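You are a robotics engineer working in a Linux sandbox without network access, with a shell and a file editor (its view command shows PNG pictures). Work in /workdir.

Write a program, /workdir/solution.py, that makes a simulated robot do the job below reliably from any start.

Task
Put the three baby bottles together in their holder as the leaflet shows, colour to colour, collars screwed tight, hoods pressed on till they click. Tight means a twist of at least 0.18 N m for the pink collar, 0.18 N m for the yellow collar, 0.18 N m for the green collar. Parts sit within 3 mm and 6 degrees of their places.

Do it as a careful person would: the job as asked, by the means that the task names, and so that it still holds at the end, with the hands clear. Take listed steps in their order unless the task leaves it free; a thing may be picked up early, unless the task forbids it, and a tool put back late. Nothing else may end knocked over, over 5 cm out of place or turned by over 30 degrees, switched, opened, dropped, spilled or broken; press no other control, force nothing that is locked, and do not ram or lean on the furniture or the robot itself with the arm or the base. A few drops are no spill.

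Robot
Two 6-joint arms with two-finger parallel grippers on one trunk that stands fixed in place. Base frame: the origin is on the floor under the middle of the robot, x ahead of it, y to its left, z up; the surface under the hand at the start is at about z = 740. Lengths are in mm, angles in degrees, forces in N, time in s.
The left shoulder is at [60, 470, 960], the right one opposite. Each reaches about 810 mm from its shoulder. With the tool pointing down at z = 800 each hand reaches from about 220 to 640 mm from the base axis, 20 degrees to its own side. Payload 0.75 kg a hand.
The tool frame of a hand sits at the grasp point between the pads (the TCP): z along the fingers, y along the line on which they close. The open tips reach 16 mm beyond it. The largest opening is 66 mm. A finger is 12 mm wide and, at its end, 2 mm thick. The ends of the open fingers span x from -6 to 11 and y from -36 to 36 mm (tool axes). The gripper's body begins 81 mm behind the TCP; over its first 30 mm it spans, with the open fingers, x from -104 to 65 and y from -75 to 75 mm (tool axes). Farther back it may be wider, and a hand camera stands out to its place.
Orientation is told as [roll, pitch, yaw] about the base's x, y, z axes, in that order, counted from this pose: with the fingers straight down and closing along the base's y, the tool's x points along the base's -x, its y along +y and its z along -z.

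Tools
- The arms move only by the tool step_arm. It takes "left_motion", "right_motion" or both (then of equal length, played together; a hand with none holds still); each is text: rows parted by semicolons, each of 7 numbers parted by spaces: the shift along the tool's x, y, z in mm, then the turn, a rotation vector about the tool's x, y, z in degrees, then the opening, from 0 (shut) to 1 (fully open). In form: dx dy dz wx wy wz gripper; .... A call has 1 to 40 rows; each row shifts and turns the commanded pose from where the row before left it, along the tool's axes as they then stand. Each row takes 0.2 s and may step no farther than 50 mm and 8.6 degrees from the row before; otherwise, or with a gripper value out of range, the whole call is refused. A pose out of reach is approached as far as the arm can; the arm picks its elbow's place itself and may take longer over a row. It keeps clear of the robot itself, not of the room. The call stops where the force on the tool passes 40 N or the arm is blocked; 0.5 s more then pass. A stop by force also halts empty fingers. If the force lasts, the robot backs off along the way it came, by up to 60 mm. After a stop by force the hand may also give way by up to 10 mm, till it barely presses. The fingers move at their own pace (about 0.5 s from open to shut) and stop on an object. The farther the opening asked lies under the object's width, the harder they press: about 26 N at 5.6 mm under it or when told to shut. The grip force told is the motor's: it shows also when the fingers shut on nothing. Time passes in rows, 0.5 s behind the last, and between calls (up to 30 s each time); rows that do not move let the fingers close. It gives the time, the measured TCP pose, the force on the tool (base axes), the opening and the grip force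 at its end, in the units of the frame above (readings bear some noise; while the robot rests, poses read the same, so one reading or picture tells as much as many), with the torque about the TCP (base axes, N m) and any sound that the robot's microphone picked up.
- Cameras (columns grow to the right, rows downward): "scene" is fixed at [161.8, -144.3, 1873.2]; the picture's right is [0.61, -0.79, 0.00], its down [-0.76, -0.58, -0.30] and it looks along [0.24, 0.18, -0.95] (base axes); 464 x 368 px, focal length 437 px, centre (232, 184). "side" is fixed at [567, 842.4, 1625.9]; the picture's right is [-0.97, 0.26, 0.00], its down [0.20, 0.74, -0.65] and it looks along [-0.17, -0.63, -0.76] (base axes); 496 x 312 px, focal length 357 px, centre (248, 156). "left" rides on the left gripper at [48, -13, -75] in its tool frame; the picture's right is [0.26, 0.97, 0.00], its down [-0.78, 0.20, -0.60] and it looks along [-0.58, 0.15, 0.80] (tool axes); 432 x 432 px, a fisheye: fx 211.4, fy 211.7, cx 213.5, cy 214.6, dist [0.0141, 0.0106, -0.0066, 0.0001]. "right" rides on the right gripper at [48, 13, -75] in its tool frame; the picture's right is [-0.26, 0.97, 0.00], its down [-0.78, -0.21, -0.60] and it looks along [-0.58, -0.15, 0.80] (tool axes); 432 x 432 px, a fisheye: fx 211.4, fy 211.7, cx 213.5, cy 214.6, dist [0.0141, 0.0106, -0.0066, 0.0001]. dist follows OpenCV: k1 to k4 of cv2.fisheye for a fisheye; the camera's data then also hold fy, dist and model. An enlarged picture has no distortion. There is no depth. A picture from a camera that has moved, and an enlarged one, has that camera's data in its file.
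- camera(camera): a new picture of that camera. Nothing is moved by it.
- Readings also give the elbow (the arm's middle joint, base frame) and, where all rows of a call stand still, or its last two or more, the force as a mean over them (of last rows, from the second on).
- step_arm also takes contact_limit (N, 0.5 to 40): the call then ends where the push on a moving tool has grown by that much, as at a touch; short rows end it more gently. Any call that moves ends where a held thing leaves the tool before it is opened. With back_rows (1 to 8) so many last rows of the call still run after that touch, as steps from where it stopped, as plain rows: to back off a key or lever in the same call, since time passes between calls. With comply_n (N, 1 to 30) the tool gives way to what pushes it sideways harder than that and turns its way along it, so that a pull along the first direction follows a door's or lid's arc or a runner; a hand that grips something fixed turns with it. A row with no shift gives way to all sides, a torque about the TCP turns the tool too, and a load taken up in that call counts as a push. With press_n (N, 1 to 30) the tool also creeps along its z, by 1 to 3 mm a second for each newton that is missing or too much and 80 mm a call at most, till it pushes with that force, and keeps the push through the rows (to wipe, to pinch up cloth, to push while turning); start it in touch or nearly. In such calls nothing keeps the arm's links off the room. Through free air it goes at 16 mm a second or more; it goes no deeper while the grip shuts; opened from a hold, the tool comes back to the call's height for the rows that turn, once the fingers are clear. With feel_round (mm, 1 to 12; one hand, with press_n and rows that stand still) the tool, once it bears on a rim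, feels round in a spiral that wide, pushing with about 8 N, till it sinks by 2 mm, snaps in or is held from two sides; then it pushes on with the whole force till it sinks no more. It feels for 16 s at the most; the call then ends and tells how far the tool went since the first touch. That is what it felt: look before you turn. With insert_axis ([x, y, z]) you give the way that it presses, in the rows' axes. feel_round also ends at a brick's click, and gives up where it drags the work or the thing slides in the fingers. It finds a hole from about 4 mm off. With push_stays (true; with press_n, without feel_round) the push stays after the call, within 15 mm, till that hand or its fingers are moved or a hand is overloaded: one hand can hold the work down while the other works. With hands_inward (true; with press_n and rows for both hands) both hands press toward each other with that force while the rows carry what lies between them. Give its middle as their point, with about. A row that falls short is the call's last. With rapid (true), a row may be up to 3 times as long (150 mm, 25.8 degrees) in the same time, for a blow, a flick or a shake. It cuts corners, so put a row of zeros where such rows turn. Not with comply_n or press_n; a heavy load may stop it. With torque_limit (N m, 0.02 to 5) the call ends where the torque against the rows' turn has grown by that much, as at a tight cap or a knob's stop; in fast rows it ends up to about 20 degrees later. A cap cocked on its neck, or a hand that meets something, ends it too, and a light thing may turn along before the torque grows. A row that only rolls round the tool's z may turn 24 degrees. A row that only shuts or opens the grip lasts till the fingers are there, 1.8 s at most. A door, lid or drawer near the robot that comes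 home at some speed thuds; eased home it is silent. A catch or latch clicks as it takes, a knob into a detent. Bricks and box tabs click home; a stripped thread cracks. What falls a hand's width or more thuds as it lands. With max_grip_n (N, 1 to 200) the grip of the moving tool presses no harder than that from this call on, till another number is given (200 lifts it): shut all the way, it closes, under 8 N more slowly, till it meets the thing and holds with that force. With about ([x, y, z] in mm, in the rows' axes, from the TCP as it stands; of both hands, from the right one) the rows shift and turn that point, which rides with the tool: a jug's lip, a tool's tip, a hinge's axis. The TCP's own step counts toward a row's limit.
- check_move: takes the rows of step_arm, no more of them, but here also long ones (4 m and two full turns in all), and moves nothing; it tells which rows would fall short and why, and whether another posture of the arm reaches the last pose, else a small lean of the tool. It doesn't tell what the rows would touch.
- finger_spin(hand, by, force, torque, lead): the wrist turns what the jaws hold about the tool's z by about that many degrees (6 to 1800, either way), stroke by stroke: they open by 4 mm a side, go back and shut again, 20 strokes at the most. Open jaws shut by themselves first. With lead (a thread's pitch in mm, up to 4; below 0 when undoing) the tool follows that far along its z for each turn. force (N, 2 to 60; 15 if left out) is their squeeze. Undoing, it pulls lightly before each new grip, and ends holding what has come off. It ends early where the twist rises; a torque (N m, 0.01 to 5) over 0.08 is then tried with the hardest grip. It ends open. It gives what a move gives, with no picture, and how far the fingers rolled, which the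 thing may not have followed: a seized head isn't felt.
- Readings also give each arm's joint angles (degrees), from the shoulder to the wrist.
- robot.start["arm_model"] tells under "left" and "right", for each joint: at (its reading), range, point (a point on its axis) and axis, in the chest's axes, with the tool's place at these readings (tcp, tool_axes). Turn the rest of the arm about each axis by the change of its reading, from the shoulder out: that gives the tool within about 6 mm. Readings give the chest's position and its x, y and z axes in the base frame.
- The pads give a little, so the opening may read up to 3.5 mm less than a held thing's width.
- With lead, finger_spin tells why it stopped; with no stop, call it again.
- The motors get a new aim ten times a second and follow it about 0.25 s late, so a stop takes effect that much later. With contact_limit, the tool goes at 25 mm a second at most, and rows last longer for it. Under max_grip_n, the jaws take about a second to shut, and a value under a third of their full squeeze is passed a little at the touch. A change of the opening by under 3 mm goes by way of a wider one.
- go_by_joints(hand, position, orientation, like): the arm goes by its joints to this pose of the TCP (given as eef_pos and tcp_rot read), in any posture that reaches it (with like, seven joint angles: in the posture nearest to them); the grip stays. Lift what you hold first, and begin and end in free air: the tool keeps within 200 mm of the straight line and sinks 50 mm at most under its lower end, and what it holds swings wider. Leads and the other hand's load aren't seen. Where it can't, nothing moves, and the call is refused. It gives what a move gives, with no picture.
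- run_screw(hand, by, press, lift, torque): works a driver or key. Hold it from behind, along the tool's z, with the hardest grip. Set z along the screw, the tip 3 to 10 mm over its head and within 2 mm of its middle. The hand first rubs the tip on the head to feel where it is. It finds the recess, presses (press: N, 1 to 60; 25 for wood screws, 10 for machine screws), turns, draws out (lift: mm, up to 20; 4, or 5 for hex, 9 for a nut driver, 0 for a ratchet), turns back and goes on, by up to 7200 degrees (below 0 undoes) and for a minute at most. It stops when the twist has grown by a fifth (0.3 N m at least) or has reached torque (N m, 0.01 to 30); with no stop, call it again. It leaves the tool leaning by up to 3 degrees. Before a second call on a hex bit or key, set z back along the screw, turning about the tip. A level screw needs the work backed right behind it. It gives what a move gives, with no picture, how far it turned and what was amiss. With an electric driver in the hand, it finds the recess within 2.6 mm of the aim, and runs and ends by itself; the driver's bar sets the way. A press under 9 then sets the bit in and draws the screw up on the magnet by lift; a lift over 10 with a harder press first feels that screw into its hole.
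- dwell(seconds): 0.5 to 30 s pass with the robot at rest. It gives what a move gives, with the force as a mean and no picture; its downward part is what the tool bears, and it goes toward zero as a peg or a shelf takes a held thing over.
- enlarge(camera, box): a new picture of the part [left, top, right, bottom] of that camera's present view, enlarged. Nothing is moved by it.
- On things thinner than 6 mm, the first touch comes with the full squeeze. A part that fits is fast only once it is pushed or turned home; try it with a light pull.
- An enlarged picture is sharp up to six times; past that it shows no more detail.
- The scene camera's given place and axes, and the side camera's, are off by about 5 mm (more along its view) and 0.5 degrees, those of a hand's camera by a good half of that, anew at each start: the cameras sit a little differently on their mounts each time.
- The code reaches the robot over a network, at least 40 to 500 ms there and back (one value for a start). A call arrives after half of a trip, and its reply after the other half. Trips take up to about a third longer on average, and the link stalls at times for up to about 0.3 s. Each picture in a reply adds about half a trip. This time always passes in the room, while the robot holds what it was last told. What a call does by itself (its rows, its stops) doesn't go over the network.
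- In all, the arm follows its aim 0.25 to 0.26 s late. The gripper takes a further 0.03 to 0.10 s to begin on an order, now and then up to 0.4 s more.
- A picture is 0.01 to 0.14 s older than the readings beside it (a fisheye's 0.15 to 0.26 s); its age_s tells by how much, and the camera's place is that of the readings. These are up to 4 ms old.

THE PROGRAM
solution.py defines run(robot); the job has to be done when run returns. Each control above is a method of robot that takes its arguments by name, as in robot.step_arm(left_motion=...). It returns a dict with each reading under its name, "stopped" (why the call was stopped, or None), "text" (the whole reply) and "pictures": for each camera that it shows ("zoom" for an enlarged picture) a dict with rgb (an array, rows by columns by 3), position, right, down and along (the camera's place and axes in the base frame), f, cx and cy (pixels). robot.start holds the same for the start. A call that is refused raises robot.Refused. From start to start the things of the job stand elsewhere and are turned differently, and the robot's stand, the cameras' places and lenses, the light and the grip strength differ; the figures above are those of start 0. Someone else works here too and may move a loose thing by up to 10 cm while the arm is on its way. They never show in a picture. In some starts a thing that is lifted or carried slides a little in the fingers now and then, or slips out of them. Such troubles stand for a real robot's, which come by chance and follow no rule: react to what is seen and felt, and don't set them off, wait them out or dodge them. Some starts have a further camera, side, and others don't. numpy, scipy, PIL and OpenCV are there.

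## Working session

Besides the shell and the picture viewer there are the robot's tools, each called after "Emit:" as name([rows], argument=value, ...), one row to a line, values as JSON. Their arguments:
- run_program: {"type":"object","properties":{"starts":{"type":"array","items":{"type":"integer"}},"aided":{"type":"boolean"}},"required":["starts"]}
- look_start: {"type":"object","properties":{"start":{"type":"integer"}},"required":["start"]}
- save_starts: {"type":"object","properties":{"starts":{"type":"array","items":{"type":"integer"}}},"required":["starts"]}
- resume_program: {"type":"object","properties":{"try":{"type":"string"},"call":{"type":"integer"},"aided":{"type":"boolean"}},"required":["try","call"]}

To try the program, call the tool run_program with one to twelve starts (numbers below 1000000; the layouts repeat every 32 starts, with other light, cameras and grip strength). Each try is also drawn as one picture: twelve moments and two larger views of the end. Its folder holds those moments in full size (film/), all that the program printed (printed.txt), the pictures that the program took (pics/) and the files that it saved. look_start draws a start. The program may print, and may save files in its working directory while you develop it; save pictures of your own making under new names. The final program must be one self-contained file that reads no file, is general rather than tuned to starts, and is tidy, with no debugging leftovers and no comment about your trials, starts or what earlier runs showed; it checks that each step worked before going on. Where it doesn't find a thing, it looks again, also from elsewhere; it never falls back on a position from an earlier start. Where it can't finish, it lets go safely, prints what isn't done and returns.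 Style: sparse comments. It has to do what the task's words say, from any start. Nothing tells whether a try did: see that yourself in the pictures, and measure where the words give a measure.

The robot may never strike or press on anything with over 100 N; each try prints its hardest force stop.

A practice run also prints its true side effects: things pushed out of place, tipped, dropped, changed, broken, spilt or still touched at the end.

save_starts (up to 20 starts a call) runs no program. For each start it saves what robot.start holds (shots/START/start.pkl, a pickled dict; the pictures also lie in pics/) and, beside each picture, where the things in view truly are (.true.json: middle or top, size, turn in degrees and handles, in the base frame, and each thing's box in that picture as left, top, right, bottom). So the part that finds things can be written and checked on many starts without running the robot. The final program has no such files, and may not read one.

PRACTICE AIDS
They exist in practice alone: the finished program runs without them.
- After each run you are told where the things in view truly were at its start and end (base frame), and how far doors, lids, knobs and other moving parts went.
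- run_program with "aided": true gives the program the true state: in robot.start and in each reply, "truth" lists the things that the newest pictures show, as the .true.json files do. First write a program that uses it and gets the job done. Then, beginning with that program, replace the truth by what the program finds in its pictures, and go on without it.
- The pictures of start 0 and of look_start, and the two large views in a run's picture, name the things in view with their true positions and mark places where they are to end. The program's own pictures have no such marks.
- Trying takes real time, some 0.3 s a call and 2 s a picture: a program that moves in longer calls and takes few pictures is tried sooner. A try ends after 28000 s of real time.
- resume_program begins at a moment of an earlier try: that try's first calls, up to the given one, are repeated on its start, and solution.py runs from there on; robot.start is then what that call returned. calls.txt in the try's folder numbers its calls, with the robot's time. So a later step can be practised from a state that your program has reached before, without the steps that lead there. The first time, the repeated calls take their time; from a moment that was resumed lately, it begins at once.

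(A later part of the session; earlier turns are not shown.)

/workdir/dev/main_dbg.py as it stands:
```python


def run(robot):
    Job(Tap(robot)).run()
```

View /tmp/m.png

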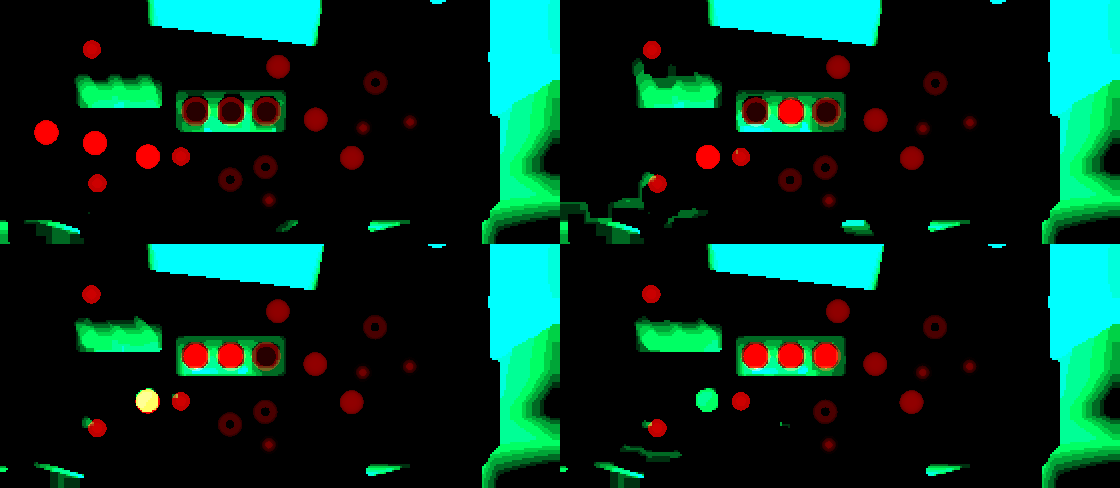

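```bash
cd /workdir; wc -l src/*.py dev/*.py; cat dev/build.sh; cat src/a_geo.py src/b_view.py
```

```text
   179 src/a_geo.py
   164 src/b_view.py
   148 src/b_w_find.py
   265 src/c_arm.py
   300 src/d_world.py
   143 src/e_plan.py
   413 src/f_job.py
    18 dev/cal1.py
    60 dev/cal2.py
    32 dev/cal3.py
    17 dev/colstat.py
    57 dev/dbg.py
    12 dev/det1.py
    88 dev/exp1.py
    98 dev/exp2.py
    17 dev/exp3.py
    18 dev/exp4.py
    91 dev/fake.py
    34 dev/fing.py
    15 dev/fing2.py
    50 dev/fing3.py
   169 dev/geo0.py
    17 dev/lib.py
     4 dev/main_dbg.py
    13 dev/mont.py
    14 dev/plot.py
    19 dev/replay.py
    37 dev/stiff.py
    31 dev/stiff2.py
    24 dev/surv.py
  2547 total
#!/bin/bash
# build.sh [experiment file]
cd /workdir
cat src/*.py dev/dbg.py ${1:-dev/main_dbg.py} > solution.py; python3 -m py_compile solution.py
"""Assemble three baby bottles in their holder: bottles, vent tubes, teats, collars, hoods."""
import itertools
from collections import namedtuple

import cv2
import numpy as np
from scipy import ndimage
from scipy.linalg import block_diag
from scipy.spatial.transform import Rotation

TABLE = 740.0
UP = np.array([0.0, 0.0, 1.0])
DOWN = np.diag([-1.0, 1.0, -1.0])
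COLOURS = ('pink', 'yellow', 'green')
ORDER = ('bottle', 'vent', 'teat', 'collar', 'hood')

# Where a part is gripped: height over its foot, radius there, and how far the fingertips reach past that point.
Grip = namedtuple('Grip', 'height radius depth')
GRIPS = {'bottle': Grip(97, 20, 7), 'vent': Grip(60, 19.4, 3.5), 'teat': Grip(10, 13.6, 4.5),
         'collar': Grip(10.5, 27, 6), 'hood': Grip(18, 26.5, 9)}
# Where it goes: its foot over the table, how far above that it enters and is clear, and the push that seats it.
Seat = namedtuple('Seat', 'height entry clear push')
SEATS = {'bottle': Seat(12, 26, 26, 5), 'vent': Seat(60, 14, 56, 4), 'teat': Seat(124, 5, 8, 3),
         'collar': Seat(111, 15.5, 51, 6), 'hood': Seat(122.5, 7.5, 40, 17)}


# ---------------------------------------------------------------- geometry

def unit(v):
    return v / (np.linalg.norm(v, axis=-1, keepdims=True) + 1e-12)


def norm(v):
    return np.linalg.norm(v, axis=-1)


def ramp(x, lo, hi):
    return np.clip((x - lo) / (hi - lo), 0, 1)


def turn(v):
    """Rotation matrix of a rotation vector in degrees."""
    return Rotation.from_rotvec(np.radians(v).reshape(-1, 3)).as_matrix().reshape(*np.shape(v), 3)


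def turn_of(R):
    return np.degrees(Rotation.from_matrix(R).as_rotvec())


def rot_y(a):
    return turn(np.multiply.outer(a, [0.0, 1.0, 0.0]))


def rot_z(a):
    return turn(np.multiply.outer(a, UP))


def angle(a, b):
    return np.degrees(np.arccos(np.clip(np.sum(a * b, -1), -1, 1)))


def align(a, b):
    """The shortest rotation that takes direction a to direction b."""
    axis = np.cross(a, b)
    if norm(axis) < 1e-6:
        axis = np.cross(a, [0.6, 0.8, 0.0])
    return turn(unit(axis) * angle(a, b))


def heading(a):
    a = np.radians(a)
    return np.stack([np.cos(a), np.sin(a), 0 * a], -1)


def bearing(v):
    return np.degrees(np.arctan2(v[..., 1], v[..., 0]))


def eased(count):
    """Shares of a way, one a row, that start and end gently."""
    return (1 - np.cos(np.pi * np.arange(1, count + 1) / count))[:, None] / 2


class Shape:
    """A solid of revolution; the profile (r, z) runs from the axis outward, up and back."""

    def __init__(self, profile):
        self.profile = p = np.array(profile, float)
        self.sides = np.roll(p, -1, 0) - p
        self.normals = unit(self.sides[:, ::-1] * [1, -1])
        self.radius, self.height = p.max(0)
        self.span = np.hypot(self.radius, self.height / 2)
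        mask = np.zeros((int(self.height * 4) + 9, int(self.radius * 4) + 9), np.uint8)
        corners = np.where(p[:, :1] == 0, p - [2, 0], p) + [0, 1]
        cv2.fillPoly(mask, [np.round(corners * 64).astype(np.int32)], 1, shift=4)
        self.mask = cv2.erode(mask, np.ones((3, 3), np.uint8)) > 0
        self.skin = np.vstack([heading(np.linspace(0, 360, int(3 * r) + 2)) * r + UP * z for a, side in zip(p, self.sides)
                               for r, z in np.linspace(a, a + side, int(norm(side) / 2) + 2)])

    def contains(self, P):
        i = np.clip((P[..., 2] + 1) * 4 + 0.5, 0, self.mask.shape[0] - 1).astype(int)
        j = np.clip(np.hypot(P[..., 0], P[..., 1]) * 4 + 0.5, 0, self.mask.shape[1] - 1).astype(int)
        return self.mask[i, j]

    def outline(self, eye, step):
        """Rows of point, tangent and outward normal along the contours seen from eye."""
        rho, facing = np.hypot(eye[0], eye[1]) + 1e-6, np.arctan2(eye[1], eye[0])
        rows = []
        for (r, z), side, before, n in zip(self.profile, self.sides, np.roll(self.normals, 1, 0), self.normals):
            if r > 0 and before[0] * n[1] > before[1] * n[0]:
                a = np.linspace(0, 2 * np.pi, max(12, int(2 * np.pi * r / step)), endpoint=False)
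                sight = np.c_[rho * np.cos(a) - r, np.full(len(a), eye[2] - z)]
                a = a[(sight @ before) * (sight @ n) < 0] + facing
                c, s, one, m = np.cos(a), np.sin(a), np.ones(len(a)), before + n
                rows.append(np.c_[r * c, r * s, z * one, -s, c, 0 * one, m[0] * c, m[0] * s, m[1] * one])
            count = int(norm(side) / step + 0.5)
            if n[0] > 0.05 and count:
                limb = (n[0] * r - n[1] * (eye[2] - z)) / (n[0] * rho)
                q = [r, z] + side * ((np.arange(count) + 0.5) / count)[:, None]
                for a in facing + np.arccos(limb) * np.array([1, -1]) if abs(limb) < 1 else ():
                    plane = np.array([[np.cos(a), np.sin(a), 0], UP])
                    rows.append(np.c_[q @ plane, np.tile(np.r_[side @ plane, n @ plane], (count, 1))])
        return np.vstack(rows)


SHAPES = {
    'ring': Shape([(0, 12), (33, 12), (33, 36.5), (32, 37.8), (29, 37.8), (27.8, 36.2), (27.8, 13), (0, 13)]),
    'bottle': Shape([(0, 0), (25, 0), (27, 2), (27, 75), (25.5, 81), (20.5, 87), (20, 92), (20, 99),
                     (19.3, 104), (17, 104), (17, 88), (0, 88)]),
    'vent': Shape([(0, 0), (4.4, 0), (4.4, 39), (14.5, 48), (14.5, 54), (19.4, 54), (19.4, 63), (9, 63),
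                   (9, 68), (0, 68)]),
    'teat': Shape([(0, 0), (19.5, 0), (19.5, 2.5), (13.5, 2.5), (13.7, 11), (11.9, 17), (7.9, 21), (5.3, 25),
                   (5.2, 29), (5.7, 33.3), (4.2, 36.8), (0, 38.2)]),
    'collar': Shape([(22, 0), (26.8, 0), (27, 14.5), (25, 17.5), (23, 17.5), (23, 23.5), (21.8, 24.8),
                     (14.6, 24.8), (14.6, 22.5), (22, 22.5)]),
    'hood': Shape([(0, 0), (26.5, 0), (26.5, 28), (24.3, 38.6), (19.2, 45.3), (13.9, 47.4), (8, 48.7), (0, 49)]),
}
RING_PITCH = 88.0


class Solid:
    """A shape with a colour at a pose; p is the middle of its foot."""

    def __init__(self, kind, colour, p, R=None):
        self.kind, self.colour, self.shape = kind, colour, SHAPES[kind]
        self.p = np.array(p, float)
        self.R = np.eye(3) if R is None else R

    @property
    def axis(self):
        return self.R[:, 2]

    @property
    def middle(self):
        return self.p + self.axis * self.shape.height / 2

    @property
    def tint(self):
        return {'bottle': 'white', 'vent': 'blue', 'teat': 'amber'}.get(self.kind, self.colour)

    def at(self, p, R=None):
        return Solid(self.kind, self.colour, p, self.R if R is None else R)

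    @property
    def lean(self):
        return angle(self.axis, UP)

    def skin(self, every=1):
        return self.p + self.shape.skin[::every] @ self.R.T

    def hides(self, X, eye):
        span = self.shape.span
        sight = unit(eye - X)
        t = np.sum((self.middle - X) * sight, 1)
        near = (norm(X + t[:, None] * sight - self.middle) < span) & (t > -span)
        if near.any():
            ts = np.maximum(t[near, None] + np.linspace(-span, span, int(span * 1.5)), 1.5)
            near[near] = self.shape.contains((X[near, None] + ts[..., None] * sight[near, None] - self.p) @ self.R).any(1)
        return near


# ---------------------------------------------------------------- pictures

def likeness(c, tint):
    """How much RGB values (0 to 1) look like a tint, from 0 to 1."""
    R, G, B = c[..., 0], c[..., 1], c[..., 2]
    S = R + G + B + 0.06
    if tint == 'white':
        return ramp(np.ptp(c, axis=-1) / S, 0.23, 0.14) * ramp(S, 0.5, 0.9)
    if tint == 'wood':
        return ramp((R - B) / S, 0.12, 0.2)
    S = S * (1 - 0.5 * ramp(c.max(-1), 0.85, 1.0))  # colours fade where they are overexposed
    if tint == 'green':
        return ramp((G - np.maximum(R, B)) / S, 0.0, 0.06)
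    if tint == 'blue':
        return ramp((B - R) / S, 0.13, 0.22)
    if tint == 'pink':
        return ramp((R - G) / S, 0.06, 0.12) * ramp((B - G) / (np.abs(R - G) + 0.02), -0.22, 0.03)
    if tint == 'yellow':
        return ramp((G - B) / S, 0.14, 0.21) * ramp((R - G) / S, -0.06, 0.0)
    if tint == 'amber':
        return ramp((G - B) / S, 0.12, 0.18) * ramp((R - G) / S, 0.02, 0.07) * ramp(R, 0.15, 0.35)
    return ramp(c.max(-1), 0.3, 0.18) * ramp(np.ptp(c, axis=-1), 0.09, 0.05)


class View:
    """A picture with its camera, pinhole or fisheye."""

    def __init__(self, picture):
        self.rgb = picture['rgb'].astype(np.float32) / 255
        self.p = np.array(picture['position'], float)
        u, _, vt = np.linalg.svd(np.array([picture['right'], picture['down'], picture['along']], float).T)
        self.R = u @ vt
        self.dist = picture.get('dist')
        self.f = np.array([picture['f'], picture.get('fy', picture['f'])])
        self.c = np.array([picture['cx'], picture['cy']]) - (0.5 if self.dist is None else 0.0)
        self.placed, self.support = False, {}
        self.blind = np.zeros(self.rgb.shape[:2], np.uint8)
        if self.dist is not None:
            self.blind[:] = 1
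            cv2.circle(self.blind, (int(self.c[0]), int(self.c[1])), int(self.f[0] * 1.08), 0, -1)

    def project(self, X):
        c = (X - self.p) @ self.R
        if self.dist is None:
            return c[..., :2] / np.maximum(c[..., 2:], 1e-3) * self.f + self.c
        r = norm(c[..., :2])[..., None] + 1e-9
        t = np.minimum(np.arctan2(r, c[..., 2:]), 1.6)
        return c[..., :2] / r * t * np.polyval([*self.dist[::-1], 1], t * t) * self.f + self.c

    def sees(self, uv):
        h, w = self.blind.shape
        u, v = np.clip(uv[..., 0], 0, w - 1).astype(int), np.clip(uv[..., 1], 0, h - 1).astype(int)
        return (u > 2) & (v > 2) & (u < w - 4) & (v < h - 4) & (self.blind[v, u] == 0)

    def pixel_size(self, X):
        return norm(X - self.p) / self.f[0]

    def contour(self, rows):
        """Pixels and outward picture normals of outline rows."""
        X = rows[:, :3]
        uv = self.project(X)
        n = unit(self.project(X + 0.1 * unit(rows[:, 3:6])) - uv)[:, ::-1] * [1, -1]
        outward = self.project(X + 0.1 * unit(rows[:, 6:])) - uv
        return X, uv, n * np.sign(np.sum(n * outward, 1))[:, None]

    def outline(self, solid, others):
        step = max(1.2, 2.5 * self.pixel_size(solid.middle))
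        rows = solid.shape.outline((self.p - solid.p) @ solid.R, step)
        rows = (rows.reshape(-1, 3) @ solid.R.T).reshape(-1, 9) + np.r_[solid.p, np.zeros(6)]
        rows = rows[self.sees(self.project(rows[:, :3]))]
        sight = unit(solid.middle - self.p)
        for other in [solid] + [o for o in others if o is not solid]:
            offset = other.middle - self.p
            if len(rows) and norm(np.cross(offset, sight)) < solid.shape.span * 1.6 + other.shape.span:
                rows = rows[~other.hides(rows[:, :3], self.p)]
        return self.contour(rows)

    def edges(self, X, uv, n, tint, reach):
        """For each contour point: pixels to the nearest fitting edge, its strength, and pixels per mm."""
        s = np.arange(-reach - 2, reach + 2.01, 0.5)
        line = (uv[:, None] + s[None, :, None] * n[:, None]).astype(np.float32)
        c = np.clip(cv2.remap(self.rgb, line[..., 0], line[..., 1], cv2.INTER_CUBIC), 0, 1)
        s, inner, outer = s[4:-4], c[:, :-8], c[:, 8:]
        step = norm(c[:, 6:-2] - c[:, 2:-6])
        contrast = step / (0.15 + (inner + outer).mean(2))
        score = np.minimum(contrast, 0.5 + 0.1 * contrast) * np.exp(-0.5 * (s / reach) ** 2)
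        glare = ramp(outer.sum(2) / (inner.sum(2) + 0.01), 0.9, 0.6) if tint == 'white' else 0
        score *= (0.05 + likeness(inner, tint)) * (1.15 - likeness(outer, tint) * (1 - glare))
        peak = (step[:, 1:-1] >= step[:, :-2]) & (step[:, 1:-1] > step[:, 2:])
        score = score[:, 1:-1] * peak
        k, i = np.arange(len(uv)), score.argmax(1)
        a, b, c = step[k, i], step[k, i + 1], step[k, i + 2]
        offset = s[i + 1] + 0.5 * np.clip(0.5 * (a - c) / (a - 2 * b + c - 1e-9), -0.5, 0.5)
        slope = np.stack([np.sum((self.project(X + 0.05 * e) - uv) * n, 1) / 0.05 for e in np.eye(3)], 1)
        return offset, ramp(score[k, i], 0.02, 0.15), slope


def robust_step(J, offset, weight, information, pull, reach):
    """One Gauss-Newton step that discounts stray edges; gives the step, the information and the misfits."""
    x = np.zeros(J.shape[1])
    for scale in (reach, reach / 2, reach / 4):
        misfit = offset - J @ x
        w = weight / (1 + (misfit / max(scale, 0.8)) ** 2) ** 2
        H = J.T @ (J * w[:, None]) + information
        x = np.linalg.solve(H, J.T @ (w * offset) + pull)
    return x, H, offset - J @ x


def point_weight(count):
    """Errors along one outline are alike, so many points count for no more than a few dozen."""
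    return min(1.0, 40 / count) / 0.4 ** 2


def fit(views, solid, others, shift, tilt=0.0, reaches=(8, 5, 3, 2, 2), pivot=None, frame=np.eye(3)):
    """Move a copy of solid onto its edges, about as far as shift (mm) and tilt (degrees) allow in frame's axes.

    Gives the copy and the share of its outline that lies on edges.
    """
    solid = solid.at(solid.p)
    pivot = solid.shape.height / 2 if pivot is None else pivot
    information = block_diag(*(frame / (np.ones(3) * sigma + 1e-3) ** 2 @ frame.T for sigma in (shift, tilt)), 10.0)
    total = np.zeros(7)
    for reach in reaches:
        centre = solid.p + solid.axis * pivot
        found = []
        for view in views:
            X, uv, n = view.outline(solid, others)
            if len(X) > 5:
                offset, strength, slope = view.edges(X, uv, n, solid.tint, reach)
                found.append(np.c_[slope, np.radians(np.cross(X - centre, slope)), np.ones(len(X)), offset, strength])
        if not found:
            return solid, 0.0
        J, offset, strength = np.split(np.vstack(found), [7, 8], axis=1)
        offset, strength = offset[:, 0], strength[:, 0]
        x, _, misfit = robust_step(J, offset, strength * point_weight(len(J)), information, -information @ total, reach)
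        total[:6] += x[:6]
        solid.R = turn(x[3:6]) @ solid.R
        solid.p = centre + x[:3] - solid.axis * pivot
    return solid, float(np.mean(strength * (np.abs(misfit) < 1.2)))


class Filter:
    """One Gaussian estimate of all calibrations and of the parts' places."""

    def __init__(self):
        self.x, self.P = np.zeros(0), np.zeros((0, 0))

    def add(self, value, sigma):
        index = len(self.x) + np.arange(len(sigma))
        self.x = np.r_[self.x, np.zeros(len(sigma))]
        self.P = np.pad(self.P, (0, len(sigma)))
        self.reset(index, value, sigma)
        return index

    def reset(self, index, value, sigma):
        self.x[index] = value
        self.P[index, :] = self.P[:, index] = 0
        self.P[index, index] = np.square(sigma)

    def loosen(self, index, ways):
        """Admit unknown motion of the entries; each row of ways is one way of moving."""
        self.P[np.ix_(index, index)] += ways.T @ ways
```

```bash
cd /workdir; cat src/b_w_find.py src/c_arm.py
```

```text
# ---------------------------------------------------------------- finding things

CELL, TILES = 2.5, 3
AREA = np.stack(np.meshgrid(np.arange(190, 800, CELL), np.arange(-520, 880, CELL), [0.0], indexing='ij'), -1)[:, :, 0]
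BAND_HUES = unit(np.array([[0.27, -0.22, -0.05], [0.18, 0.08, -0.26], [-0.15, 0.25, -0.10]]))


def sample(image, uv):
    uv = uv.astype(np.float32)
    return cv2.remap(image, uv[..., 0].copy(), uv[..., 1].copy(), cv2.INTER_LINEAR)


def stitch(whole, tiles):
    """One large picture from enlarged tiles, each brought to the exposure of the whole."""
    rgb = cv2.resize(whole['rgb'], None, fx=TILES, fy=TILES)
    for tile in tiles:
        s = TILES * whole['f'] / tile['f']
        place = np.array([[s, 0, TILES * whole['cx'] - 0.5 - s * (tile['cx'] - 0.5)],
                          [0, s, TILES * whole['cy'] - 0.5 - s * (tile['cy'] - 0.5)]])
        coarse = cv2.warpAffine(rgb, place, tile['rgb'].shape[1::-1], flags=cv2.WARP_INVERSE_MAP)
        shares = np.linspace(2, 98, 25)
        curve = np.interp(np.arange(256), *(np.r_[0, np.percentile(image, shares), 255] for image in (tile['rgb'], coarse)))
        cv2.warpAffine(curve.astype(np.uint8)[tile['rgb']], place, rgb.shape[1::-1], rgb, borderMode=cv2.BORDER_TRANSPARENT)
    return dict(whole, rgb=rgb, f=TILES * whole['f'], cx=TILES * whole['cx'], cy=TILES * whole['cy'])


def from_above(view, image, z):
    uv = view.project(AREA + UP * z)
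    return sample(image, uv) * view.sees(uv)


def disc(radius):
    size = 2 * int(radius / CELL) + 1
    kernel = cv2.getStructuringElement(cv2.MORPH_ELLIPSE, (size, size)).astype(np.float32)
    return kernel / kernel.sum()


def silhouette(view, solids, rim=0):
    mask, around = np.zeros_like(view.blind), heading(np.arange(0, 360, 20))
    for solid in solids:
        circles = [view.project(solid.p + (around * r + UP * z) @ solid.R.T) for r, z in solid.shape.profile]
        for pair in zip(circles, circles[1:]):
            if view.sees(np.vstack(pair)).any():
                cv2.fillConvexPoly(mask, cv2.convexHull(np.round(np.vstack(pair).clip(-999, 9999)).astype(np.int32)), 1)
    return cv2.dilate(mask, np.ones((2 * rim + 1,) * 2, np.uint8)) > 0


def resting_poses(kind, fallen):
    """The turn of a part, and the height of its middle, in each way it can rest on the table."""
    shape = SHAPES[kind]
    if not fallen:
        return [(np.eye(3), shape.height / 2)]
    poses = []
    for lean in {'vent': (75, 162), 'teat': (111,), 'hood': (90, 180), 'collar': (90, 180), 'bottle': (90,)}[kind]:
        r, z = shape.profile.T
        height = np.max(r * np.sin(np.radians(lean)) + (shape.height / 2 - z) * np.cos(np.radians(lean)))
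        poses += [(rot_z(a) @ rot_y(lean), height) for a in (range(0, 360, 20) if lean % 180 else (0,))]
    return poses


def slide(view, tinted, solid, reach=20.0):
    """Shift solid on the table to where its outline best parts the tint from the rest; gives that contrast."""
    X, uv, n = view.outline(solid, [])
    if len(X) < 12:
        return 0.0
    steps = np.arange(-reach, reach + 1, 2.5)
    shifts = np.array(list(itertools.product(steps, steps, [0.0])))
    moved = view.project(solid.middle + shifts)[:, None] - view.project(solid.middle) + uv
    depth = max(1.2, 2.5 / view.pixel_size(solid.middle))
    inner, outer = sample(tinted, moved - depth * n), sample(tinted, moved + depth * n)
    contrast = ((inner - outer) / (inner + outer + 0.15)).mean(1)
    solid.p = solid.p + shifts[contrast.argmax()]
    return contrast.max()


def fullness(view, solid):
    """Near 1 where the solid's top is as open or as closed as its kind should be."""
    if solid.kind not in ('hood', 'collar') or solid.axis[2] < 0.8:
        return 1.0
    around, top = heading(np.arange(0, 360, 30)), solid.p + solid.axis * (solid.shape.height - 1)
    middle, rim = (np.percentile(sample(view.rgb, view.project(top + r * around)[None])[0].max(1), share)
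                   for r, share in ((8, 25), (18.5, 60)))
    closed = ramp(middle / (rim + 0.01), 0.4, 0.7)
    return 0.3 + 0.7 * (closed if solid.kind == 'hood' else 1 - closed)


def candidates(view, kind, colour, known, fallen=False, level=TABLE):
    """Solids of this kind that the picture may show apart from the known ones, with their scores, best first."""
    shape = SHAPES[kind]
    model = Solid(kind, colour, np.zeros(3))
    light = view.rgb.max(2) ** (2 if kind == 'bottle' else 1)
    tinted = likeness(view.rgb, model.tint) * light * ~silhouette(view, known, 1) * (view.blind == 0)
    poses = resting_poses(kind, fallen)
    plan = from_above(view, tinted, level + (poses[0][1] if fallen else 0.7 * shape.height))
    blobs = cv2.filter2D(plan, -1, disc(shape.radius)) - cv2.filter2D(plan, -1, disc(2 * shape.radius))
    peaks = np.argwhere((blobs > 0.025) & (blobs == ndimage.maximum_filter(blobs, int(2 * shape.radius / CELL))))
    found = []
    for i, j in sorted(peaks, key=lambda k: -blobs[tuple(k)])[:6 if fallen else 24]:
        guesses = [model.at(AREA[i, j] + UP * (level + z) - R[:, 2] * shape.height / 2, R) for R, z in poses]
        contrasts = [slide(view, tinted, guess, 30 if fallen else 20) for guess in guesses]
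        for k in np.argsort(contrasts)[::-1][:3]:
            if contrasts[k] > 0.12:
                solid, support = fit([view], guesses[k], known, [4, 4, 0.5], [1, 1, 10] if fallen else 0, (4, 3, 2, 2))
                found.append((support * np.sqrt(max(slide(view, tinted, solid, 0), 0)) * fullness(view, solid), solid))
    return sorted(found, key=lambda item: -item[0])


def apart(a, b):
    return norm(a.middle - b.middle) > 0.85 * (a.shape.radius + b.shape.radius)


def find_holder(view, known):
    """The three rings, as a row."""
    rings = [candidates(view, 'ring', colour, known)[:3] for colour in COLOURS]
    best = 0.0, []
    for row in itertools.product(*rings):
        a, b, c = sorted((ring.p for _, ring in row), key=lambda p: norm(p - sum(ring.p for _, ring in row) / 3))
        if abs(norm(b - c) - 2 * RING_PITCH) < 12 and norm((b + c) / 2 - a) < 8:
            best = max(best, (sum(score for score, _ in row), [ring for _, ring in row]), key=lambda item: item[0])
    return best[1]


def find_parts(view, wanted, known, fallen=False, least=0.4):
    """Solids for as many of the wanted (kind, colour) pairs as the picture shows."""
    wanted, found = list(wanted), []
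    offers = [offer for key in sorted(set(wanted), key=str) for offer in candidates(view, *key, known, fallen)]
    for score, solid in sorted(offers, key=lambda item: -item[0]):
        if score > least and (solid.kind, solid.colour) in wanted and all(apart(solid, other) for other in found + known):
            wanted.remove((solid.kind, solid.colour))
            found.append(solid)
    return found


def band_votes(view, bottle, others):
    """How much the bottle's band looks like each colour, set against the white wall below it."""
    eye = (view.p - bottle.p) @ bottle.R
    around = heading(bearing(eye) + np.arange(-45, 46, 5)) * bottle.shape.radius
    band, wall = (bottle.p + (around + UP * z) @ bottle.R.T for z in (68.5, 52))
    clear = view.sees(view.project(band)) & view.sees(view.project(wall))
    for other in others:
        if other is not bottle:
            clear &= ~other.hides(band, view.p) & ~other.hides(wall, view.p)
    band, wall = (sample(view.rgb, view.project(X)[None])[0] for X in (band, wall))
    hue = band / (band.sum(1, keepdims=True) + 0.05) - wall / (wall.sum(1, keepdims=True) + 0.05)
    hue = (hue - hue.mean(1, keepdims=True))[clear & (wall.sum(1) > 0.5)]
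    return (ramp(norm(hue), 0.02, 0.15)[:, None] * ramp(unit(hue) @ BAND_HUES.T, 0.6, 0.95)).sum(0) / len(around)


# ---------------------------------------------------------------- arms

UPPER_ARM, FOREARM, HAND, CRANK = 305.9, 300.0, 200.0, 11.31
JOINT_LO = np.array([-150, -95, 26, -100, 20, -168])
JOINT_HI = np.array([150, 67, 168, 100, 120, 168])
STIFFNESS = np.array([0.75, 4.63, 3.96, 1.36, 0.65, 0.18])  # N m per degree
ROW_STEP = np.array([4.5, 4.5, 5, 8, 7, 8])
OPEN = 66.0
TIP_X, TIP_Z = 3.2, 15.3
CAMERA_PLAY = np.array([0.35, 0.35, 0.35, 0.08, 0.08, 0.08])


class Trouble(Exception):
    """A step did not work."""


class Changed(Exception):
    """Things aren't as a step was planned for."""


def finger_edges(width):
    """Outline rows of both fingertips in the tool frame."""
    rows = []
    for a, b, normal, count in (((7, 0, 15), (-0.7, 0, 15), (0, -1, 1), 6),
                                ((-2.3, 0, 12), (-10.1, 0, -25), (-1, -1, 0), 12),
                                ((8.6, 2.7, 12), (13.4, 12.8, -12), (1, 0, 1), 12)):
        points = np.linspace(a, b, count) + [0, width / 2, 0]
        rows.append(np.c_[points, np.tile(np.r_[np.subtract(b, a), normal], (count, 1))])
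    rows = np.vstack(rows)
    return np.vstack([rows, rows * np.tile([1, -1, 1], 3)])


# z, least x, greatest x and thickness along a finger
FINGER = np.array([(15.3, -1.7, 8, 1.5), (5, -3.8, 10, 6), (-8, -6.5, 12.7, 11.5), (-22, -9.5, 15.5, 17),
                   (-40, -13, 21, 25), (-55, -16, 32, 36), (-78, -16, 32, 36)])


def hand_points(width):
    """Points on the fingers, the gripper's body, its camera, its motor and the wrist, in the tool frame."""
    slices = np.vstack([FINGER, (FINGER[1:] + FINGER[:-1]) / 2])
    points = [(x, side * (width / 2 + t), z) for z, lo, hi, thick in slices
              for x in (lo, (lo + hi) / 2, hi) for t in (0, thick) for side in (1, -1)]
    points += itertools.product(range(-30, 31, 15), range(-75, 76, 15), (-81,))
    points += itertools.product((45, 55, 65), range(-30, 31, 12), (-70,))
    points += itertools.product(range(-104, -40, 15), range(-26, 27, 13), (-93,))
    points += itertools.product((-104, -35, 35, 65), (-30, 0, 30), (-112, -130))
    points += itertools.product((-40, 0, 40), (-40, 0, 40), (-160, -200))
    return np.array(points, float)


class Arm:
    """One arm: its kinematics, its calibration against the cameras, and motion that allows for joint friction."""

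    def __init__(self, robot, side, estimate):
        self.robot, self.side, self.estimate = robot, side, estimate
        self.sign = 1 if side == 'left' else -1
        self.shoulder = np.round(np.add(robot.start['arm_model'][side]['point'][1], robot.start['chest position']), -1)
        # joint offsets, sag, base shift and lean, camera shift and turn
        sigma = [1.2, 0.8, 0.8, 3, 2, 3.5] + [0.3, 0.3, 0.2] + [5, 5, 3, 0.3, 0.3] + [3, 3, 3, 0.25, 0.25, 0.25]
        self.index = estimate.add(0, sigma)
        self.grip, self.held, self.heard, self.knows_fingers = 1.0, None, '', False
        self.read(robot.start)
        self.planned = self.command = self.q
        self.slack, self.push = np.zeros(6), None
        picture = View(robot.start['pictures'][side])
        self.mount = np.array([48, -12.5 * self.sign, -75]), self.forward(self.q)[1].T @ picture.R

    # kinematics as the motors read them

    def chain(self, q):
        """Joint axes, points on them, and the tool's pose."""
        base = rot_z(q[0])
        fore = base @ rot_y(q[1] + q[2])
        wrist = fore @ rot_z(q[3]) @ rot_y(q[4])
        elbow = self.shoulder + UPPER_ARM * (base @ rot_y(q[1] + CRANK))[:, 2]
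        centre = elbow + FOREARM * fore[:, 2]
        axes = np.array([UP, base[:, 1], base[:, 1], fore[:, 2], wrist[:, 1], wrist[:, 2]])
        points = np.array([self.shoulder, self.shoulder, elbow, centre, centre, centre])
        return axes, points, centre + HAND * wrist[:, 2], wrist @ rot_z(q[5])

    def forward(self, q):
        return self.chain(q)[2:]

    def inverse(self, p, R):
        w = p - HAND * R[..., 2] - self.shoulder
        reach, lean = norm(w), angle(unit(w), UP)
        bend = np.arccos(np.clip((reach ** 2 - UPPER_ARM ** 2 - FOREARM ** 2) / (2 * UPPER_ARM * FOREARM), -1, 1))
        upper = lean - np.degrees(np.arctan2(FOREARM * np.sin(bend), UPPER_ARM + FOREARM * np.cos(bend)))
        fore = upper + np.degrees(bend)
        M = np.swapaxes(rot_z(bearing(w)) @ rot_y(fore), -1, -2) @ R
        wrist = np.arctan2(M[..., 1, 2], M[..., 0, 2]), np.arccos(M[..., 2, 2]), np.arctan2(M[..., 2, 1], -M[..., 2, 0])
        return np.stack([bearing(w), upper - CRANK, fore - upper + CRANK, *np.degrees(wrist)], -1)

    # kinematics as they truly are

    @staticmethod
    def loads(q):
        upper, fore, hand = np.sin(np.radians([q[..., 1] + CRANK, q[..., 1] + q[..., 2], q[..., 1] + q[..., 2] + q[..., 4]]))
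        return np.stack([upper + 0.6 * fore + 0.2 * hand, fore + 0.3 * hand, hand], -1)

    def joint_error(self, q, k):
        error = np.zeros_like(q) + k[:6]
        error[..., [1, 2, 4]] += k[6:9] * self.loads(q)
        return error

    def pose_at(self, q, k=None):
        k = self.estimate.x[self.index] if k is None else k
        p, R = self.forward(q + self.joint_error(q, k))
        lean = turn([k[12], k[13], 0])
        return self.shoulder + k[9:12] + lean @ (p - self.shoulder), lean @ R

    def pose(self):
        return self.pose_at(self.q)

    def joints_for(self, p, R):
        k = self.estimate.x[self.index]
        lean = turn([k[12], k[13], 0])
        q = self.inverse(self.shoulder + (p - self.shoulder - k[9:12]) @ lean, lean.T @ R)
        return q - self.joint_error(q, k)

    def margin(self, p, R):
        """Degrees left to the nearest joint limit; below zero where the pose is out of reach."""
        q = self.joints_for(p, R)
        return np.minimum(q - JOINT_LO, JOINT_HI - q).min(-1)

    def camera(self, k):
        """The camera's pose, and how it shifts and turns with each calibration entry."""
        p, R = self.pose_at(self.q, k)
        eye = p + R @ (self.mount[0] + k[14:17])
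        axes, points, _, _ = self.chain(self.q + self.joint_error(self.q, k))
        joints = np.c_[np.radians(np.cross(axes, eye - points)), axes]
        level, none = np.eye(3)[:2], np.zeros((3, 3))
        ways = np.vstack([joints, joints[[1, 2, 4]] * self.loads(self.q)[:, None], np.c_[np.eye(3), none],
                          np.c_[np.radians(np.cross(level, eye - self.shoulder)), level], np.c_[R.T, none], np.c_[none, R.T]])
        return eye, R @ turn(k[17:20]) @ self.mount[1], ways.T

    def doubt(self):
        """Degrees by which the camera's direction is uncertain."""
        ways = self.camera(self.estimate.x[self.index])[2][3:]
        return np.sqrt(np.trace(ways @ self.estimate.P[np.ix_(self.index, self.index)] @ ways.T))

    def levers(self, q, point):
        """Millimetres that a point of the tool moves per radian of each joint."""
        axes, points, p, R = self.chain(q + self.joint_error(q, self.estimate.x[self.index]))
        return np.cross(axes, p + R @ point - points)

    def cover(self, view):
        """Mark the pixels that this hand's own fingers hide."""
        p, R = self.pose()
        for side, pair in itertools.product((1, -1), zip(FINGER, FINGER[1:])):
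            corners = [(x, side * (self.width / 2 + t), z) for z, lo, hi, thick in pair for x in (lo, hi) for t in (0, thick)]
            hull = cv2.convexHull(np.round(view.project(p + np.array(corners) @ R.T)).astype(np.int32))
            cv2.fillConvexPoly(view.blind, hull, 1)
        view.blind[int(view.c[1] + 0.8 * view.f[1]):] = 1
        view.blind = cv2.dilate(view.blind, np.ones((5, 5), np.uint8))

    def load(self):
        """The held part where it is now."""
        p, R = self.pose()
        return self.held.at(p + R @ self.hold[0], R @ self.hold[1])

    def set_hold(self, solid):
        p, R = self.pose()
        self.hold = R.T @ (solid.p - p), R.T @ solid.R

    # motion

    def read(self, reply):
        R = Rotation.from_euler('xyz', reply[self.side + '_tcp_rot'], degrees=True).as_matrix() @ DOWN
        self.q = self.inverse(np.array(reply[self.side + '_eef_pos']), R)
        self.width = reply[self.side + '_width']
        self.force = np.array(reply.get(self.side + '_mean force', reply[self.side + '_contact_force']))
        self.torque = np.array(reply[self.side + '_torque'])
        self.heard += str(reply.get('heard', ''))
        return reply

    def aim(self, q, slack, push=0.0):
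        """The command under which the joints rest at q and push down; slack is the way each last moved."""
        reach = UPPER_ARM * np.sin(np.radians(q[1] + CRANK)) + FOREARM * np.sin(np.radians(q[1] + q[2]))
        sag = np.array([0, 0.21 - 0.00275 * reach, -0.47, 0, 0, 0])
        friction = np.array([0.1, 0.0017 * reach, 0.44, 0.18, 0.22, 0.15])
        bend = -self.levers(q, UP * 12)[:, 2] * push / 1000 / STIFFNESS if push else 0
        return q + sag + slack * friction + bend

    def send(self, rows, **options):
        text = ';'.join(' '.join('%.3f' % v for v in row) for row in rows)
        stopped = self.read(self.robot.step_arm(**{self.side + '_motion': text}, **options))['stopped']
        if stopped:
            self.planned = self.command = self.q
        if self.held and self.grip == 0 and self.width < 0.6 * 2 * GRIPS[self.held.kind].radius:
            part, self.held = self.held, None
            part.state = 'lost'
            raise Trouble('the %s slipped out of the fingers' % part)
        return stopped

    def follow(self, path, push=None, rest=0, **options):
        """Run along joint positions, one a row, in free air or pushing down (N); gives the reason of a stop."""
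        if self.push is None:
            self.planned, self.command = self.q, self.aim(self.q, self.slack)
        rows, pushes = [], np.zeros(len(path)) + (0 if push is None else push)
        self.push = None if push is None else pushes[-1]
        for q, force in zip(path, pushes):
            self.slack = np.where(np.abs(q - self.planned) > 0.02, np.sign(q - self.planned), self.slack)
            p, R = self.forward(self.command)
            self.planned, self.command = q, self.aim(q, self.slack, force)
            p1, R1 = self.forward(self.command)
            parts = int(max(norm(p1 - p) / 49, norm(turn_of(R.T @ R1)) / 8.5)) + 1
            part = turn_of(R.T @ R1) / parts
            rows += [[*((R @ turn(part * i)).T @ (p1 - p) / parts), *part, self.grip] for i in range(parts)]
        rows += [[0, 0, 0, 0, 0, 0, self.grip]] * rest
        for i in range(0, len(rows), 40):
            stopped = self.send(rows[i:i + 40], **options)
            if stopped:
                return stopped
        return None

    def move(self, path, **options):
        stopped = self.follow(path, **options)
        if stopped:
            raise Trouble('the %s arm was stopped: %s' % (self.side, stopped))

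    def press(self, force, rows=4):
        """Push straight down from where the tool is."""
        if self.push is None:
            self.command = self.aim(self.q, self.slack)
        self.push, self.planned = self.push or 0.0, self.q
        self.slack = np.array([0, 1, 1, 0, 0, 0]) * (force > 0)
        return self.follow([self.q] * rows, np.linspace(self.push, force, rows + 1)[1:], rest=3 * (force > 0))

    def line(self, p, R, pace=25.0, start=None):
        """Joint positions along a straight line of the true tool."""
        p0, R0 = start or self.pose()
        swing = turn_of(R @ R0.T)
        s = eased(int(1.4 * max(norm(p - p0) / pace, norm(swing) / 7)) + 1)
        return list(self.joints_for(p0 + s * (p - p0), turn(s * swing) @ R0))

    def shifted(self, offset, pace=25.0):
        p, R = self.pose()
        return self.line(p + offset, R, pace)

    @staticmethod
    def swing(q0, q1):
        return list(q0 + eased(int(1.4 * np.max(np.abs(q1 - q0) / ROW_STEP)) + 1) * (q1 - q0))

    def settle(self, p, R, point, within=0.6):
        """Creep until a point of the tool is where the pose puts it; small steps are left to the freer joints."""
        for attempt in range(7):
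            p1, R1 = self.pose()
            off, askew = p + R @ point - p1 - R1 @ point, norm(turn_of(R @ R1.T))
            if attempt == 6 or (norm(off * [1, 1, 0.6]) < within + 0.05 * attempt and askew < 1.5):
                note('settled', attempt, off, round(askew, 1))  #DBG
                return
            if norm(off) > 3 or askew >= 1.5:
                self.move(self.line(p, R, 6))
                continue
            J = np.radians(self.levers(self.q, point))
            spread = J * np.array([1, 1, 0, 2, 4, 0])[:, None]
            step = spread @ np.linalg.solve(J.T @ spread + np.eye(3), off)
            self.move([self.q + step * (np.abs(step) * norm(J) > 0.25)])

        self.grip = float(np.clip(opening / OPEN, 0, 1))
        self.send([[0, 0, 0, 0, 0, 0, self.grip]])
```

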